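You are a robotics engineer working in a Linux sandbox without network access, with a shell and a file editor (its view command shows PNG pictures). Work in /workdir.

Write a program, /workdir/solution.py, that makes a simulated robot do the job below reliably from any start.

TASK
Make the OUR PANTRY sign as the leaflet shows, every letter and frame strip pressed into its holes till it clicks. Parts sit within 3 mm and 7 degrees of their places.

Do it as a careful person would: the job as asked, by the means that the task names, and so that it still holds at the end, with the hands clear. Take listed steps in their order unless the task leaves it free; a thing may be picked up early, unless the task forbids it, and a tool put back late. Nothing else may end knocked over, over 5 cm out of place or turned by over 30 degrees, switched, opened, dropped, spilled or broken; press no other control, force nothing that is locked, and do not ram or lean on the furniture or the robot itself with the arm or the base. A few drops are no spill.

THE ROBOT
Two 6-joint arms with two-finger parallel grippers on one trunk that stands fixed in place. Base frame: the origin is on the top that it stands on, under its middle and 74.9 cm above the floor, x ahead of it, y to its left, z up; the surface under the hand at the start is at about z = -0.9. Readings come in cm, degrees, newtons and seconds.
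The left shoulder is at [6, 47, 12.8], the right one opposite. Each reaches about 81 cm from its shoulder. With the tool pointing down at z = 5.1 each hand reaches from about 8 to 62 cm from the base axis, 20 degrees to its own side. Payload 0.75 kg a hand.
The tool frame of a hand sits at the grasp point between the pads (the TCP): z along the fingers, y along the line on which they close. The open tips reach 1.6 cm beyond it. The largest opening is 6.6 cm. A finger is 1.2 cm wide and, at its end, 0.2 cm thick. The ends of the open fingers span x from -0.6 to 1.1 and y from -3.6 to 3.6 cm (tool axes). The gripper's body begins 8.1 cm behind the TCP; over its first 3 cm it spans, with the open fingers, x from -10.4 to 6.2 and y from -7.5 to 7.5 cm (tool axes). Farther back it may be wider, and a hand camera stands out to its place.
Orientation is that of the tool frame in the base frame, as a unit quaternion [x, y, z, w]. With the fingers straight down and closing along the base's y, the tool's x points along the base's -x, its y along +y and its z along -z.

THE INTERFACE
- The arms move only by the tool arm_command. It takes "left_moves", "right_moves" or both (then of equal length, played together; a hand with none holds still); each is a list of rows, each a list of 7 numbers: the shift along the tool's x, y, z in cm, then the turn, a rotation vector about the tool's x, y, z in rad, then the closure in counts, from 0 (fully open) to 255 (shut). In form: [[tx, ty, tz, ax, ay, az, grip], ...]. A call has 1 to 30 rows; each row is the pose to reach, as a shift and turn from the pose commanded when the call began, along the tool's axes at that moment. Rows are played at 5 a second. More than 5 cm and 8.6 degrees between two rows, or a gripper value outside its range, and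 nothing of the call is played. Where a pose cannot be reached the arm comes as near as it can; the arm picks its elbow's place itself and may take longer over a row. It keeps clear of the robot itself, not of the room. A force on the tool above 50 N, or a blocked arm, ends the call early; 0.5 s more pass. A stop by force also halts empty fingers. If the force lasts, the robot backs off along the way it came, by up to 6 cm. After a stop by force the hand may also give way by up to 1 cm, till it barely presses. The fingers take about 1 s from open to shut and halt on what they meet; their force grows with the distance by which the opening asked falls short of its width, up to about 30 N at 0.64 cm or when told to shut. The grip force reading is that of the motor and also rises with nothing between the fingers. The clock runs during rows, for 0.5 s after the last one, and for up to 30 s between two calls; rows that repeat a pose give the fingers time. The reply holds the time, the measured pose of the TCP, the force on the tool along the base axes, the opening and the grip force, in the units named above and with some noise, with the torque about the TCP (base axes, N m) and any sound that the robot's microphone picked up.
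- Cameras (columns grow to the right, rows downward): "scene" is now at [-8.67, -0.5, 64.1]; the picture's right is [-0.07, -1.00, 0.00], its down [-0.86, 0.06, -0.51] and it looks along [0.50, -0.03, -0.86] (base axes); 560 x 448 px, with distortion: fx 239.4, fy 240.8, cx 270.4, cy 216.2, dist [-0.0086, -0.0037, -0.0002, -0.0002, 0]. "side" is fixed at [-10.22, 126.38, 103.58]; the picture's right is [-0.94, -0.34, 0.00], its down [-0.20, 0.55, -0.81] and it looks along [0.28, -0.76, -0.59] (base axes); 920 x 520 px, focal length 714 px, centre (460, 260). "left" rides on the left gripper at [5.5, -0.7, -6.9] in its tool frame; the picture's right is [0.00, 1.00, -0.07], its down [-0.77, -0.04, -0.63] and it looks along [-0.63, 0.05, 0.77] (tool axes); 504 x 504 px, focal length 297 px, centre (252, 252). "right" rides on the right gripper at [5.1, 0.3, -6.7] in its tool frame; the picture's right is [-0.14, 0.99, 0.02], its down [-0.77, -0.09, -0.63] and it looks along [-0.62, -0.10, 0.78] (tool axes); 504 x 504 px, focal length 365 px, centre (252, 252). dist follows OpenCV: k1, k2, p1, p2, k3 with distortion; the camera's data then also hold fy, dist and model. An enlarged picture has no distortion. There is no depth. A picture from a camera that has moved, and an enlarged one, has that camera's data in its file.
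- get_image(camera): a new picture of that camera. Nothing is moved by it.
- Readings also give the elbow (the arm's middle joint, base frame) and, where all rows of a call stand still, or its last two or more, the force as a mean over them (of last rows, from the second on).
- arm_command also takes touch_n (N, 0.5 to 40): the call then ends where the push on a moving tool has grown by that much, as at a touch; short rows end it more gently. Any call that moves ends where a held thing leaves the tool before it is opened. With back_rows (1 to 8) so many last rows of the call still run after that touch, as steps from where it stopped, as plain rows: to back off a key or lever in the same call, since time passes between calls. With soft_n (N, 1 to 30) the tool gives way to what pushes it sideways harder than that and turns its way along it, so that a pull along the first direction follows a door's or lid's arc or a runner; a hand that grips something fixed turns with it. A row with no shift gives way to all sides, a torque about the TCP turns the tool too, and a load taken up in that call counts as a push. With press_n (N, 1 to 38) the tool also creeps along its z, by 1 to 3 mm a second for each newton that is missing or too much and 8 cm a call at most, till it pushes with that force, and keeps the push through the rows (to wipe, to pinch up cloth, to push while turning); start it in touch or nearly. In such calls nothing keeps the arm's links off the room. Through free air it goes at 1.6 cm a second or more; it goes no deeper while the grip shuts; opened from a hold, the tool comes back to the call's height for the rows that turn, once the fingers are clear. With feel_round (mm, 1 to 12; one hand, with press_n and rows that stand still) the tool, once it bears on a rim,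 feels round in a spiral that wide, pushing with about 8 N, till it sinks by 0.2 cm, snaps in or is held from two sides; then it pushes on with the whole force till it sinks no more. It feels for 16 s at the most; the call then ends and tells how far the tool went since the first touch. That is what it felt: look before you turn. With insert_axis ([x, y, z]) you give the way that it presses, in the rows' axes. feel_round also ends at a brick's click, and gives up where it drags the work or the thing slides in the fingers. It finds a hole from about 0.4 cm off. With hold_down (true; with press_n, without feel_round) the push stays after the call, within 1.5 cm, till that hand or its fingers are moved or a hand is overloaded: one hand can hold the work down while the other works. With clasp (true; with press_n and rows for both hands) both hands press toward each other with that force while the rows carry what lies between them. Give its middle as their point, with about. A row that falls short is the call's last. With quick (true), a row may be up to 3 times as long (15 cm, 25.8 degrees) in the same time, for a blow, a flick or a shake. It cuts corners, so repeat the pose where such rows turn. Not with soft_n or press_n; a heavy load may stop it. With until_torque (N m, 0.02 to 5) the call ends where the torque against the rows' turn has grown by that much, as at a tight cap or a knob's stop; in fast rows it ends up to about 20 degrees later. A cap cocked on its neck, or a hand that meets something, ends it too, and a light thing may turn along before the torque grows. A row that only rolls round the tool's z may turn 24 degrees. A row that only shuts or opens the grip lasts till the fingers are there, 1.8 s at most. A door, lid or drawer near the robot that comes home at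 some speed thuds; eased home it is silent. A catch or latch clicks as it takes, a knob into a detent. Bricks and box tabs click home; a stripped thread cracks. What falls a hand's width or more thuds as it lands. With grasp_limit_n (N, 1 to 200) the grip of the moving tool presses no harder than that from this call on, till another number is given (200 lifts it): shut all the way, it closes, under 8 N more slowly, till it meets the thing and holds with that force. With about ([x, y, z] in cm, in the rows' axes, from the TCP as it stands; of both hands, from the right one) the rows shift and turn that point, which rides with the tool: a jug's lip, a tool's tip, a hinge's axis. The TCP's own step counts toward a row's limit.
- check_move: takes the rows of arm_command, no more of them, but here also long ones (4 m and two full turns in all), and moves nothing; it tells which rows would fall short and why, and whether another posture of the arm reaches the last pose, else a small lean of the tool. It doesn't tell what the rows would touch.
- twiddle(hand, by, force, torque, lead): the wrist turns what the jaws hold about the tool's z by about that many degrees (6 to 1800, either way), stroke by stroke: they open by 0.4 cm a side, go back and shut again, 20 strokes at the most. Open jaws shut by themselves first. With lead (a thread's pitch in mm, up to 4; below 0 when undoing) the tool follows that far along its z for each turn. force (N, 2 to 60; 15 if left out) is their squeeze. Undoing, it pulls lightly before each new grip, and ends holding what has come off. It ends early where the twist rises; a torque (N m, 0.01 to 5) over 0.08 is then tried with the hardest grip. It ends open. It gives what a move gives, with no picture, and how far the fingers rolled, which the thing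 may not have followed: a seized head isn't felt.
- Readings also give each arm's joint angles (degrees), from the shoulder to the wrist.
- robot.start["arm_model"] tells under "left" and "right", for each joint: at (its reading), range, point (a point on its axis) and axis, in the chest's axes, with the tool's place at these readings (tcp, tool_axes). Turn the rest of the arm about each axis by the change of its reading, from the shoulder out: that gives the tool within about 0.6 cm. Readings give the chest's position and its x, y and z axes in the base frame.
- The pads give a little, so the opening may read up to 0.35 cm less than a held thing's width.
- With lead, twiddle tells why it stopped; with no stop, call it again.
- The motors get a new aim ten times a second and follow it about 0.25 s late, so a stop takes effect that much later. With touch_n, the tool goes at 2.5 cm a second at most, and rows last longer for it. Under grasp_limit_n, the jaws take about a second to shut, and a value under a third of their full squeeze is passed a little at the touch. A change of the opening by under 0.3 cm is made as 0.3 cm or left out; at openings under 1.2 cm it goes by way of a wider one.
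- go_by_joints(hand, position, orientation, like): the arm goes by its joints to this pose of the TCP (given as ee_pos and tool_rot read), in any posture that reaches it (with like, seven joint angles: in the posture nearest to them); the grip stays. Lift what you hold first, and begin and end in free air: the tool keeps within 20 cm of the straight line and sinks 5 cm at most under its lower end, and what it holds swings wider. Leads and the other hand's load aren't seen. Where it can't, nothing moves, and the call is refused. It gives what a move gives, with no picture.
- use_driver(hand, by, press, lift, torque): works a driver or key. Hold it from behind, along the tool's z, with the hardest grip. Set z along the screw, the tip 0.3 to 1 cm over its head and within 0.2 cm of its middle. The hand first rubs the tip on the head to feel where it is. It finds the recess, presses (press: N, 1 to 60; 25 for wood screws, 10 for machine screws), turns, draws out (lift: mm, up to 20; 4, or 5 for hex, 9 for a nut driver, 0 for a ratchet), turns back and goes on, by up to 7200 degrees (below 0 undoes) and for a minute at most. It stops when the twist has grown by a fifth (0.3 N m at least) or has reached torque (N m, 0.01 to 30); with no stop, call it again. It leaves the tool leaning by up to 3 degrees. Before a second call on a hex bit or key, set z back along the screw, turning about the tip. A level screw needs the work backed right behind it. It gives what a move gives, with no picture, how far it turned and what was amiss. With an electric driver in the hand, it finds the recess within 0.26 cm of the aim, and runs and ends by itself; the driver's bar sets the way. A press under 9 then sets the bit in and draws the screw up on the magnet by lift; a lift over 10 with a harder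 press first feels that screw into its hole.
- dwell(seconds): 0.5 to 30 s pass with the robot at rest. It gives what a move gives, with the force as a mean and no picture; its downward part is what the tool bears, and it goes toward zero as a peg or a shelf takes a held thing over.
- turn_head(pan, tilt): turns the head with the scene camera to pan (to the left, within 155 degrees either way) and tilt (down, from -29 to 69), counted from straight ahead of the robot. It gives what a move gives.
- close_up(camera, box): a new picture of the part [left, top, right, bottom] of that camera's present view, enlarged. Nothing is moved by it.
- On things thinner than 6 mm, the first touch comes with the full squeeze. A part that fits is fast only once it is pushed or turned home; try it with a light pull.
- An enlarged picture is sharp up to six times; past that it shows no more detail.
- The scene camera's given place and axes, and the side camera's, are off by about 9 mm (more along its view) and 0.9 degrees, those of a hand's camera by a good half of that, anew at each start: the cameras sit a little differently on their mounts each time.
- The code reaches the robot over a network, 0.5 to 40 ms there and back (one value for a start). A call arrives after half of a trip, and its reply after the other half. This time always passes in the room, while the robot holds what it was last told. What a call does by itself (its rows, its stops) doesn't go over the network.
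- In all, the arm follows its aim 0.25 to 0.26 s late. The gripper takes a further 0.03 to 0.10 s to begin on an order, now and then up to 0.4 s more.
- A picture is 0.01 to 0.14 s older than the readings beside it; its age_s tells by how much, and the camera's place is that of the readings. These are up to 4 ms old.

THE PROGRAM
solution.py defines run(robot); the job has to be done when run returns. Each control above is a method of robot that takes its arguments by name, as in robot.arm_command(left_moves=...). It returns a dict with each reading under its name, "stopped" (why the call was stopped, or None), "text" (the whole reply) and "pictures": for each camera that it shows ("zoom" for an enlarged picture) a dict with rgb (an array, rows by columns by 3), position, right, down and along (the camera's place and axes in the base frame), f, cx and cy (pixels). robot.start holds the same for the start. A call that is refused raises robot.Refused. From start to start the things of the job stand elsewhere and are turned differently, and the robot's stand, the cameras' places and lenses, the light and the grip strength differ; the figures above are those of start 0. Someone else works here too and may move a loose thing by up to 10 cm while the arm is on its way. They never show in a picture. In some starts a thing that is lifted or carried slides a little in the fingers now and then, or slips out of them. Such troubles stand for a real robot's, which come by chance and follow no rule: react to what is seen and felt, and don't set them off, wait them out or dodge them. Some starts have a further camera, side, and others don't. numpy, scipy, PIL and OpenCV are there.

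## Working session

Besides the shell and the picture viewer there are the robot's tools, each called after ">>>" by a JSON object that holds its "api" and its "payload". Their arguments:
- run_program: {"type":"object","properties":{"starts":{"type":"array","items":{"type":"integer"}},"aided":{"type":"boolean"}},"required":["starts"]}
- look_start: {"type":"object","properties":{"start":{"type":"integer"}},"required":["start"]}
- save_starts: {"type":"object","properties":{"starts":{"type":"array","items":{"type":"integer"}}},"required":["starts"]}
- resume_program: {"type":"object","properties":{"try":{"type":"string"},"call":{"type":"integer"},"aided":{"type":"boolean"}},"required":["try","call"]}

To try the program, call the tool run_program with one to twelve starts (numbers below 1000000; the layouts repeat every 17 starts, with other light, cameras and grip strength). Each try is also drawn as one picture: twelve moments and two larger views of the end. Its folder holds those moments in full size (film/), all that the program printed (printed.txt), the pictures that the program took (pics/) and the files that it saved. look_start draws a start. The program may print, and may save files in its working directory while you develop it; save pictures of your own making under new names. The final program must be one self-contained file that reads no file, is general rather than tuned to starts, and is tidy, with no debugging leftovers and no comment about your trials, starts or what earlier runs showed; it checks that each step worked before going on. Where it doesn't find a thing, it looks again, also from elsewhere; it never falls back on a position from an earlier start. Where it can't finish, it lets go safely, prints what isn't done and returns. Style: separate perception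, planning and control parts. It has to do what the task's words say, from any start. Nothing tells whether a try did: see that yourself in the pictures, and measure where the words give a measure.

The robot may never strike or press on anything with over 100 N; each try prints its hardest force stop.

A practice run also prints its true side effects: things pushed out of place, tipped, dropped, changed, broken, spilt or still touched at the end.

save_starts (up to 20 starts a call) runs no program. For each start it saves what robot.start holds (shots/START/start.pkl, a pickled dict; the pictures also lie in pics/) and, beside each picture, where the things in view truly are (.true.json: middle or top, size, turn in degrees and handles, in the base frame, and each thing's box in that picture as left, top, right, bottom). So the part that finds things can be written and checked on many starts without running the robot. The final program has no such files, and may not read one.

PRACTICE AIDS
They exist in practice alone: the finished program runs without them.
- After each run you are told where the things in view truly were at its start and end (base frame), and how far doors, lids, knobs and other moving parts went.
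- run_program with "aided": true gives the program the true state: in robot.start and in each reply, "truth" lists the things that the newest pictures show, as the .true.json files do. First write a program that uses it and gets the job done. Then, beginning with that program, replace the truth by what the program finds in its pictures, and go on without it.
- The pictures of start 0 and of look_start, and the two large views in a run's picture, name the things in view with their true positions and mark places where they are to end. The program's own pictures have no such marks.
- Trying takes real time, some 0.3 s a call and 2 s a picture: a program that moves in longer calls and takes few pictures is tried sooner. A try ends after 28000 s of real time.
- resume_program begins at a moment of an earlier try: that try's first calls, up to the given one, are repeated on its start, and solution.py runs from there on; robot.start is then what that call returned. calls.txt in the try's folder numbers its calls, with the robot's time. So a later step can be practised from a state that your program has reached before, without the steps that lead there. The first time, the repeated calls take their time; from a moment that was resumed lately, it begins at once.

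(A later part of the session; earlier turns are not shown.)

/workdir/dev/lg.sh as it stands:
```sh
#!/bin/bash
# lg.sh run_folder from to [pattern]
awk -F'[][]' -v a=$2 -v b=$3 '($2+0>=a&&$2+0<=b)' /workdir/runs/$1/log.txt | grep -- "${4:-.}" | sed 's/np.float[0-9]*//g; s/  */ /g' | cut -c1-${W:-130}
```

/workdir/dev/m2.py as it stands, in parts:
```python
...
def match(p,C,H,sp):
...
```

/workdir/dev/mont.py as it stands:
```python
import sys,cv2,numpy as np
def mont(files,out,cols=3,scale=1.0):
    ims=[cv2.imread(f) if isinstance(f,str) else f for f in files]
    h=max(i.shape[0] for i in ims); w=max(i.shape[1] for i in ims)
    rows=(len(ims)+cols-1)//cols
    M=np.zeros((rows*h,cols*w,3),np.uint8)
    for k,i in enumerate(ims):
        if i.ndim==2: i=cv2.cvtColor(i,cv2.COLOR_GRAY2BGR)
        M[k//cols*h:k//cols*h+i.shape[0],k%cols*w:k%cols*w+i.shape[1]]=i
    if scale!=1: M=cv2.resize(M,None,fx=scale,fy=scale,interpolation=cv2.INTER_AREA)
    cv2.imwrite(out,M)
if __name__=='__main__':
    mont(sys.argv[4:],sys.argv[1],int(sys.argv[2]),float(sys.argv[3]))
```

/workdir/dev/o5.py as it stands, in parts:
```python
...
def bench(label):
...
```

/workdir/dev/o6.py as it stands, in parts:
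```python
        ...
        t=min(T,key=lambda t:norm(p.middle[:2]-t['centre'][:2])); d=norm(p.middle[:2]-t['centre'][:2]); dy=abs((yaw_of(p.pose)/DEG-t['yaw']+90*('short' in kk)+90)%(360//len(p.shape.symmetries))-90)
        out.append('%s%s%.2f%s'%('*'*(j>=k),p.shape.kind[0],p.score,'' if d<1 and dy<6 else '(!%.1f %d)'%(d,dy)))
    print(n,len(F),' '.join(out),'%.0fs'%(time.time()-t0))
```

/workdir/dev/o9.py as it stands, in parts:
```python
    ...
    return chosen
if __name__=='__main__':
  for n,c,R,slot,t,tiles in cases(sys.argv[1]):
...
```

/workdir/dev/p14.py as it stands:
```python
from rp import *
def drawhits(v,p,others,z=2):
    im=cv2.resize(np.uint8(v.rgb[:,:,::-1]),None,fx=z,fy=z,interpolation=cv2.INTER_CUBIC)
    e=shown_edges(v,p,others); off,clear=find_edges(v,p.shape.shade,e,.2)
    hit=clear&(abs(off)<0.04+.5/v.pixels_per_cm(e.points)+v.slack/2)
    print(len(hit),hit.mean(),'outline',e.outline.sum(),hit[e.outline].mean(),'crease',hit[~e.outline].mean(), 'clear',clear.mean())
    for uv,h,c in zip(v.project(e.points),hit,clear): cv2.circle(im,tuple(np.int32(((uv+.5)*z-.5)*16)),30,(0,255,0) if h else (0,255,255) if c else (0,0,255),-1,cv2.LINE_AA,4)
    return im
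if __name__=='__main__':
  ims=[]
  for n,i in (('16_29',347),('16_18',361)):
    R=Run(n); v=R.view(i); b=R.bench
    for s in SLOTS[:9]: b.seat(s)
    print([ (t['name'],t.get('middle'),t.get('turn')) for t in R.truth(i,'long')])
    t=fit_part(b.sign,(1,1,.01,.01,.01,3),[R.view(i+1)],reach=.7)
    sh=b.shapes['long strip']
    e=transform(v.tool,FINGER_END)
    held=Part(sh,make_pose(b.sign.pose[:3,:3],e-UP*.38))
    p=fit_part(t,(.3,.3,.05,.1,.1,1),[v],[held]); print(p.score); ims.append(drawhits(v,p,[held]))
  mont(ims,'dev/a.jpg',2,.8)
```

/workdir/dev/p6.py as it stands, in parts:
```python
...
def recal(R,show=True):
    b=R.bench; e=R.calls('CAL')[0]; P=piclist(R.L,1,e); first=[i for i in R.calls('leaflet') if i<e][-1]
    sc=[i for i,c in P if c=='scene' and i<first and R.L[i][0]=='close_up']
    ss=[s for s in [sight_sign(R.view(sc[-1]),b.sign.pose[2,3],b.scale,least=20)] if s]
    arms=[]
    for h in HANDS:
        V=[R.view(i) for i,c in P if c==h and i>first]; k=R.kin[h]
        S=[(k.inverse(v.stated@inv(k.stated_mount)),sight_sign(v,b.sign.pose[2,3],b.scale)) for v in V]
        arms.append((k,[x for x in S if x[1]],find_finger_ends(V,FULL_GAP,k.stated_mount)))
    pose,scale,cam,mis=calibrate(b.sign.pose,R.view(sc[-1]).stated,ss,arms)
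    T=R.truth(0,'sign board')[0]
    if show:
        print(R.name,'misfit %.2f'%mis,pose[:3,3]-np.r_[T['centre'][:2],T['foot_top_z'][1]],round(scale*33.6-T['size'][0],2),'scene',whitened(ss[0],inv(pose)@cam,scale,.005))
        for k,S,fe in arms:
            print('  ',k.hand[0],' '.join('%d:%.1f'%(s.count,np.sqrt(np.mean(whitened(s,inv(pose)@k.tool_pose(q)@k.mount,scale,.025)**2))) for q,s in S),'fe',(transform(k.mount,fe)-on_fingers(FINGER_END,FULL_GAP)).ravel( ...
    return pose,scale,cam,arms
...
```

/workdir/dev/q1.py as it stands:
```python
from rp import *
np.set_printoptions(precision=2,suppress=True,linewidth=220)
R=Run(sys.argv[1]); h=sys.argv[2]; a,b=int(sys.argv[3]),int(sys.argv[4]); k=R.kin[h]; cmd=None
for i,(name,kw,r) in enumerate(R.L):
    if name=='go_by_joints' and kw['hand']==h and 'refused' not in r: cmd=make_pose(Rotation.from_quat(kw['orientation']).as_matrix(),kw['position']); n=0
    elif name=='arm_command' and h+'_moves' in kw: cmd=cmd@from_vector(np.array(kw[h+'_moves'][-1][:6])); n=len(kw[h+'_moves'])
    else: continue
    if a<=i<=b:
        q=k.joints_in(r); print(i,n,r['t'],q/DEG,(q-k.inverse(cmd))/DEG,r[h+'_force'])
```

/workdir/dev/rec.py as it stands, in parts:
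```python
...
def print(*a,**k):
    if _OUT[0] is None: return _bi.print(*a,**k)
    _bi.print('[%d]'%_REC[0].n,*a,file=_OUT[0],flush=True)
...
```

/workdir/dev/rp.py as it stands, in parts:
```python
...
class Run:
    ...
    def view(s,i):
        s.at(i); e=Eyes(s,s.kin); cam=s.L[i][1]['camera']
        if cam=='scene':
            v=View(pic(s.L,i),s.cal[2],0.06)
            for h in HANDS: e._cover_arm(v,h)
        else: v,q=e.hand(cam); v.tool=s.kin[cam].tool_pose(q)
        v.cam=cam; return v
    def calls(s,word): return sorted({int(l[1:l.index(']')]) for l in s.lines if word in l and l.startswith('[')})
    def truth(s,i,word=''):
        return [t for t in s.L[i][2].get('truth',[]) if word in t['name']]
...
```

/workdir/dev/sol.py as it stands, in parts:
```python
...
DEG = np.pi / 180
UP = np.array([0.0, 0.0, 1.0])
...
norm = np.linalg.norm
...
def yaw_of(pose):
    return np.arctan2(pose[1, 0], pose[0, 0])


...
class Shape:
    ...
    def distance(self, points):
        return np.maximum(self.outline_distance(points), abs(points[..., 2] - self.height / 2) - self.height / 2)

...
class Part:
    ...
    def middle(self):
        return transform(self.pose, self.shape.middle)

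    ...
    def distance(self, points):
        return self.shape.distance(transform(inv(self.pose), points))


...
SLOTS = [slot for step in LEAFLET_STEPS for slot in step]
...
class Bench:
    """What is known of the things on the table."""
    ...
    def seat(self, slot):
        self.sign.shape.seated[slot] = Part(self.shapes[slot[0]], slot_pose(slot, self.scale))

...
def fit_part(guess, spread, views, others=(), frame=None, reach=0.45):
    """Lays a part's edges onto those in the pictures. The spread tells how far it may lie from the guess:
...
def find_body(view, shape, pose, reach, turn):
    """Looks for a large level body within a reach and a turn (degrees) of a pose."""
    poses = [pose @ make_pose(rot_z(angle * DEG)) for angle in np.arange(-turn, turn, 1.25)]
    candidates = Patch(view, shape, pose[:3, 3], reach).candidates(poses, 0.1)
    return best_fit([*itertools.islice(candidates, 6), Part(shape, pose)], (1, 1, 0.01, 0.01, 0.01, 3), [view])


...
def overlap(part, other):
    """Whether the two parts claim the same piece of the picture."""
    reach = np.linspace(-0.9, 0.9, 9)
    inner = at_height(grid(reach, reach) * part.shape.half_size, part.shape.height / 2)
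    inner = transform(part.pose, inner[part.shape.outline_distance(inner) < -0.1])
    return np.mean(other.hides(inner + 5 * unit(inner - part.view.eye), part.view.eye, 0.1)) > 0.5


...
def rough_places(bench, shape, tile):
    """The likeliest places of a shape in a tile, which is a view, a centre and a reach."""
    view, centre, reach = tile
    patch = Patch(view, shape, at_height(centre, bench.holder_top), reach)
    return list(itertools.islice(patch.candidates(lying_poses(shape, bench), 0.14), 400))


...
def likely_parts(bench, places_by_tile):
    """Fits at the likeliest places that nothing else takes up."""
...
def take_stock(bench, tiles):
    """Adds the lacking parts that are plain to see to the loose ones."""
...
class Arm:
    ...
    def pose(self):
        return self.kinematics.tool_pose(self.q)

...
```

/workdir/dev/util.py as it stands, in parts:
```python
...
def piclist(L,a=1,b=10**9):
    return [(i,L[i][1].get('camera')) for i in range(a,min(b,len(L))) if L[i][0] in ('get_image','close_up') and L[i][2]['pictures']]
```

View /workdir/dev/a.jpg

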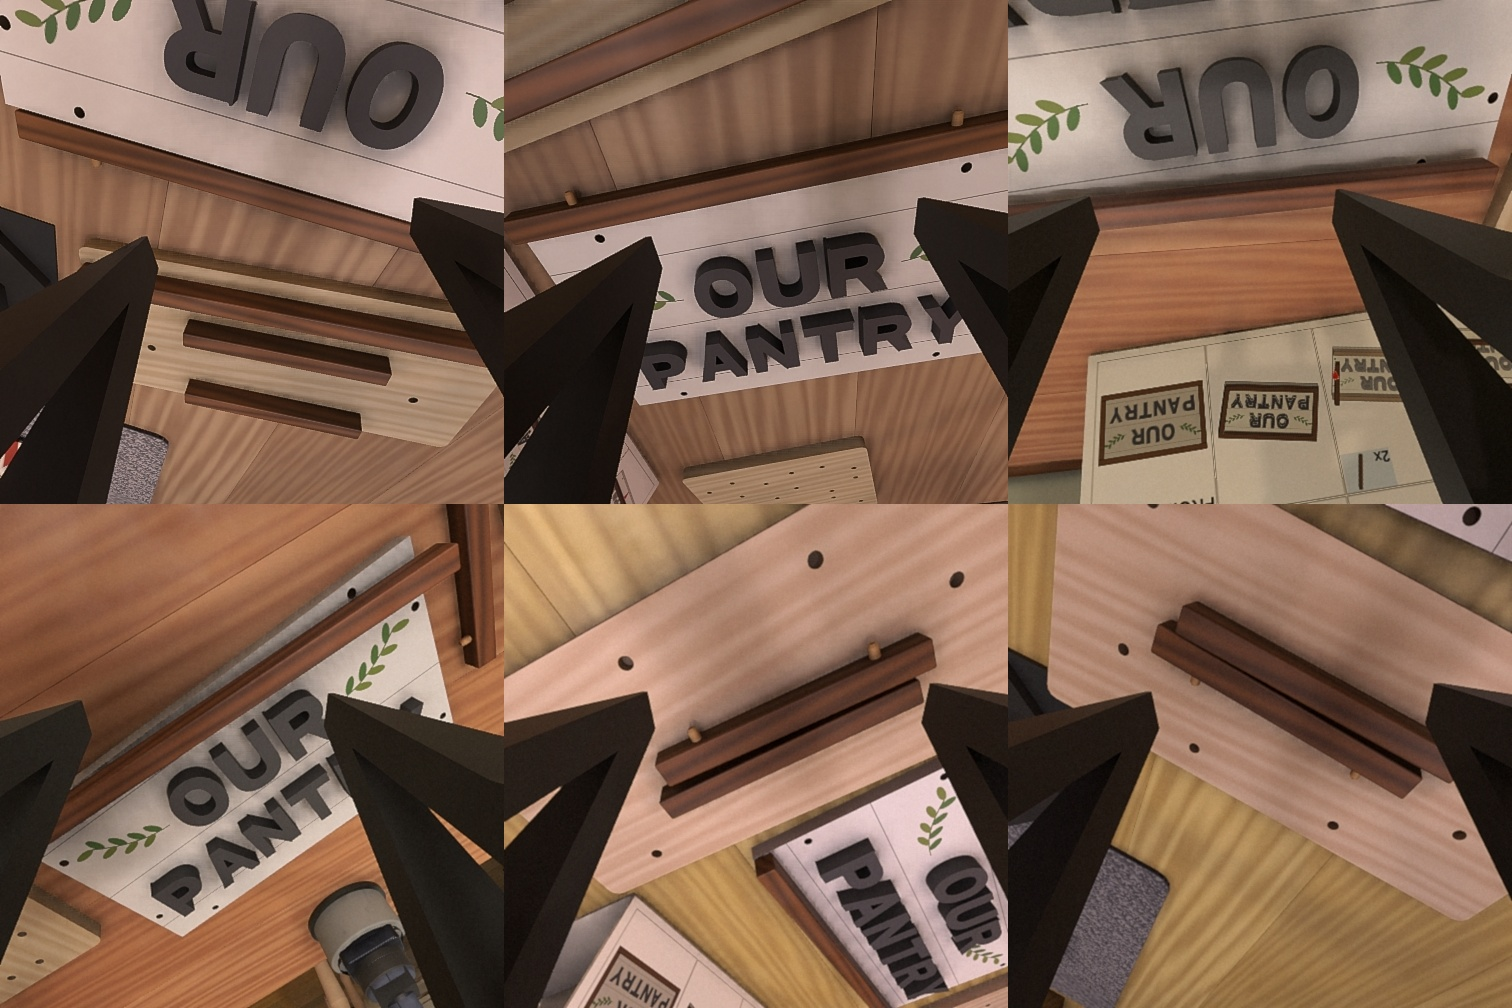

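```bash
cd /workdir && W=120 dev/lg.sh 019_start73 475 483; cd dev; python3 q1.py 19_73 right 473 484; python3 - <<'EOF'
from rp import *
R=Run('19_73'); print(R.truth(433,'short'))
EOF
```

```text
[475] hover 0.89 [ 0.01 -0.02 -0.04 0.07 0.04 -0.23] False
[477] home 0.25 [-0.05 0.18 0.45 -0.05 0.18 0.45]
[478] home 0.15 [-0.03 0.21 0.41 -0.03 0.21 0.43]
[479] home 0.1 [-0.03 0.2 0.41 -0.03 0.2 0.43]
[480] home 0.05 [-0.03 0.23 0.4 -0.03 0.24 0.41]
[481] home 0 [-0.01 0.23 0.39 -0.01 0.23 0.41]
[482] home 0 [-0.02 0.24 0.37 -0.02 0.24 0.39]
[483] !! ['stopped in row 4 (right hand): the force on the tool passed its limit at 64 N (the readings are from after th
[483] Setback: the right arm stopped: stopped in row 4 (right hand): the force on the tool passed its limit at 64 N (the
473 22 894.5 [ 68.92   1.71 128.01 -48.7   68.65  74.1 ] [ 0.1   0.84 -0.05  0.65 -0.01 -0.56] [1.6, 4.2, -0.9]
474 5 896.1 [ 67.6   -0.5  137.82 -58.27  61.81 101.22] [ 0.1   0.79  0.12  0.42 -0.04 -0.32] [0.9, 4.2, -0.4]
476 5 897.6 [ 72.5    4.28 138.79 -57.99  61.62 109.03] [-0.19 -0.2   0.21 -0.11 -0.01  0.17] [0.7, 1.2, 5.9]
477 3 898.7 [ 72.     4.7  138.63 -58.89  61.41 109.1 ] [ 0.25 -0.27  0.39 -0.04  0.41  0.33] [-2.0, -4.7, 11.0]
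478 2 899.6 [ 72.12   4.69 138.89 -59.43  61.22 109.91] [ 0.58 -0.45  0.19 -0.85  0.51  0.94] [-4.5, -1.4, 17.5]
479 2 900.6 [ 72.11   4.69 138.9  -59.43  61.22 109.91] [ 0.75 -0.6   0.61 -0.99  0.7   1.06] [-3.4, -2.9, 17.7]
480 2 901.5 [ 72.01   4.68 138.79 -59.23  61.11 109.51] [ 0.82 -0.77  0.47 -0.86  0.77  0.82] [-7.5, -4.8, 20.7]
481 2 902.4 [ 71.99   4.69 138.8  -59.27  61.09 109.51] [ 0.96 -0.93  0.05 -0.9   0.91  0.86] [-5.8, -2.5, 24.0]
482 2 903.3 [ 71.98   4.7  138.81 -59.27  61.02 109.52] [ 1.03 -1.05  0.04 -0.96  0.93  0.93] [-7.4, -0.9, 25.2]
483 6 904.5 [ 72.16   4.68 139.28 -60.58  60.81 109.95] [ 4.43 -3.56 -0.16  2.21  3.82 -1.43] [-4.2, -3.1, 8.0]
[{'name': 'short frame strip', 'centre': [33.7, -27.2, 1.5], 'size': [1.7, 17.6, 2.7], 'yaw': 87.0, 'tilt': 0, 'foot_top_z': [0.2, 2.9]}, {'name': 'short frame strip', 'centre': [32.3, -29.7, 1.9], 'size': [1.7, 17.6, 2.7], 'yaw': 100.0, 'tilt': 90, 'foot_top_z': [1.0, 2.7]}]
```

```bash
cd /workdir/dev && cat > hs.py <<'EOF'
"""harness: surveys and inspections of recorded runs"""
from rp import *
import re,time
np.set_printoptions(precision=2,suppress=True,linewidth=200)
def seated_at(R,i):
    n=0
    for l in R.lines:
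        m=re.match(r'\[(\d+)\] ===== (\(.*\))',l)
        if m and int(m[1])<=i: n=SLOTS.index(eval(m[2]))
    return n
def survey_at(R,i):
    """i = call number of a stock line"""
    b=Bench(R.cal[0],R.cal[1]); b.leaflet=R.bench.leaflet
    for s in SLOTS[:seated_at(R,i)]: b.seat(s)
    js=[j for j,c in piclist(R.L,1,i+1) if c=='scene'][-3:]; middle,left,right=[R.view(j) for j in js]
    s=fit_part(b.sign,(1,1,.01,.01,.01,3),[middle],reach=.7)
    b.sign.pose=(s if s.score>.8 else find_body(middle,b.sign.shape,b.sign.pose,12,20)).pose
    tiles=[(view,(x,y),12) for x in (20,43) for view,y in ((left,41),(left,19),(middle,0),(right,-19),(right,-41))]
    T={}
    for j in js:
        for t in R.truth(j):
            if 'tilt' in t and ('strip' in t['name'] or 'shaped' in t['name']) and min([norm(p.middle-t['centre']-UP*.4) for p in b.seated]+[9])>.8: T[tuple(t['centre'])]=t
    sg=[t for j in js for t in R.truth(j,'sign board')][0]
    off=b.sign.middle-np.r_[sg['centre'][:2],sg['foot_top_z'][1]]
    T=list(T.values())
    for t in T: t['kind']=t['name'].replace('frame ','') if 'strip' in t['name'] else t['name'][0].upper(); t['at']=t['centre']+off
    T=[t for t in T if min([norm(p.middle-t['at']-UP*.4) for p in b.seated]+[9])>.45]
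    return b,tiles,T
def strip_surveys():
    out=[]
    for d in sorted(glob.glob('/workdir/runs/019_*'))+['/workdir/runs/016_start18','/workdir/runs/016_start29']:
        n=d[-11:].replace('start','').lstrip('0'); R=Run(n); last=None
        for i in R.calls('] stock'):
            if seated_at(R,i)>=9:
                j=[j for j,c in piclist(R.L,1,i+1) if c=='scene'][-3]
                key=np.round([t['centre'] for t in R.truth(j,'frame strip')]).tolist()
                if key!=last: out.append((n,i))
                last=key
    return out
if __name__=='__main__':
    S=strip_surveys() if sys.argv[1] in '01' else [(a.split(':')[0],int(a.split(':')[1])) for a in sys.argv[1:]]
    if sys.argv[1] in '01': S=S[int(sys.argv[1])::2]
    for n,i in S:
        R=Run(n); b,tiles,T=survey_at(R,i); take_stock(b,tiles); out=[]
        for p in b.loose:
            d=min([norm(p.middle[:2]-t['at'][:2]) for t in T if t['kind']==p.shape.kind]+[99])
            out.append('%s%.2f%s'%(p.shape.kind[0],p.score,'' if d<1.6 else '(FALSE %s %.1f)'%(p.middle[:2].round(1),d)))
        miss=[(t['kind'][0],t['at'].round(1)) for t in T if min([norm(p.middle[:2]-t['at'][:2]) for p in b.loose if p.shape.kind==t['kind']]+[99])>1.6]
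        print('%s:%d'%(n,i),*out,'MISSING %s'%miss if miss else '',flush=True)
EOF
time (python3 hs.py 0 & python3 hs.py 1; wait) | sort
```

```text
16_18:423 l1.00 s1.00 s1.00 MISSING [('l', array([ 30.2, -54.7,   0.7]))]
16_18:519 s1.00 s1.00 MISSING [('l', array([ 30.2, -54.6,   0.7]))]
16_29:410 l1.00 l1.00 s1.00 s1.00 
19_68:475 l1.00 l0.97 s1.00 s1.00 
19_68:526 l0.97 s1.00 s1.00 
19_68:538 l0.97 s1.00 s1.00 
19_68:616 s1.00 s0.86 
19_68:707 s0.92 
19_70:470 l0.91 s0.85 l0.70(FALSE [ 40.9 -32.2] 1.6) s1.00 MISSING [('l', array([ 39.8, -31.1,   3.4]))]
19_70:517 l0.90 s1.00 s1.00 
19_70:596 s1.00 s1.00 
19_70:663 s0.87 
19_72:424 l1.00 l0.91 s1.00 s1.00 
19_72:497 l1.00 s1.00 s1.00 
19_72:555 s1.00 s0.71(FALSE [ 15.9 -12.1] 14.8) MISSING [('s', array([28.2, -3.8,  1.9]))]
19_72:664 s0.74(FALSE [ 15.9 -12.2] 14.8) MISSING [('s', array([28.1, -3.9,  1.9]))]
19_73:328 l1.00 l0.97 s1.00 s1.00 
19_73:379 l1.00 s1.00 s1.00 
19_73:433 s0.90 s0.80(FALSE [19.1 -8.6] 23.7) MISSING [('s', array([ 33.8, -27.1,   1.5]))]
19_75:448 l1.00 l0.90 s1.00 s1.00 
19_76:375 l1.00 s0.99 s0.96(FALSE [36.6 -7.4] 11.8) l0.90 MISSING [('s', array([ 34.1, -19. ,   0.1]))]
19_80:660 l1.00 l0.98 s1.00 s1.00 
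19_80:698 s1.00 s1.00 l0.70(FALSE [ 52.1 -11.4] 29.4) MISSING [('l', array([ 25.7, -24.3,   0.2]))]
19_83:371 l0.96 l0.91 s0.98 s0.96 
19_83:427 l1.00 s1.00 s0.96 
19_83:486 s0.98 s0.97 
19_83:543 s0.99 
real	7m0.366s
user	13m0.617s
sys	0m2.200s
```

```bash
cd /workdir/dev && ls hs.py && cat > q4.py <<'EOF'
from hs import *
from p14 import drawhits
n,i,kind=sys.argv[1],int(sys.argv[2]),sys.argv[3]+' strip'
R=Run(n); b,tiles,T=survey_at(R,i); t=[t for t in T if t['kind']==kind][int(sys.argv[4]) if len(sys.argv)>4 else 0]; print(t)
tile=min(tiles,key=lambda x:abs(np.array(x[1])-t['at'][:2]).max()); pl=rough_places(b,b.shapes[kind],tile); print(len(pl))
for k,p in enumerate(pl):
    d=norm(p.middle[:2]-t['at'][:2])
    if k<6 or d<2.5: print(k,p.middle,round(yaw_of(p.pose)/DEG),round(p.score,2),round(d,1),any(overlap(p,o) for o in b.seated))
for p in sorted(likely_parts(b,[pl]),key=lambda p:-p.score)[:4]: print(p.middle,p.score,b.leaflet.distance(p.middle))
print('leaflet',b.leaflet.pose[:3,3],b.leaflet.distance(np.array([52.1,-11.4,1.8])))
EOF
python3 q4.py 19_80 698 long | head -30
```

```text
hs.py
{'name': 'long frame strip', 'centre': [25.6, -24.7, 0.3], 'size': [34.3, 1.6, 2.7], 'yaw': 174.0, 'tilt': 90, 'foot_top_z': [-0.6, 1.1], 'kind': 'long strip', 'at': array([ 25.69, -24.29,   0.16])}
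53
0 [ 32.   -18.     1.67] 174 0.34 8.9 True
1 [ 32.   -18.     1.67] 172 0.32 8.9 True
2 [ 32.   -18.     1.68] 172 0.32 8.9 True
3 [ 30.   -17.8    1.67] 174 0.31 7.8 True
4 [ 30.2  -17.8    1.67] 172 0.3 7.9 True
5 [ 27.8  -17.4    1.67] 174 0.29 7.2 True
25 [ 25.2  -23.4    1.67] 177 0.21 1.0 False
27 [ 23.8  -23.     1.67] 172 0.21 2.3 False
29 [ 24.   -23.     1.67] 171 0.19 2.1 False
30 [ 25.4  -24.     1.68] 175 0.19 0.4 False
32 [ 25.2  -23.2    1.67] 171 0.19 1.2 False
33 [ 25.4  -23.6    1.67] 178 0.19 0.7 False
38 [ 24.2  -23.     1.68] 172 0.16 2.0 False
44 [ 26.   -23.4    1.67] 172 0.15 0.9 False
48 [ 23.4  -23.4    1.68] 178 0.15 2.5 False
[ 25.07 -24.17   1.69] 0.7985623678646936 26.986056089458785
[ 25.07 -24.17   1.69] 0.7985623678646936 26.992185130620655
[ 19.62 -23.59   1.85] 0.47335203366058903 31.892652060542233
[ 26.05 -23.52   1.6 ] 0.46842105263157896 26.040057421502603
leaflet [56.63 -2.08  0.02] 3.946569251864188
```

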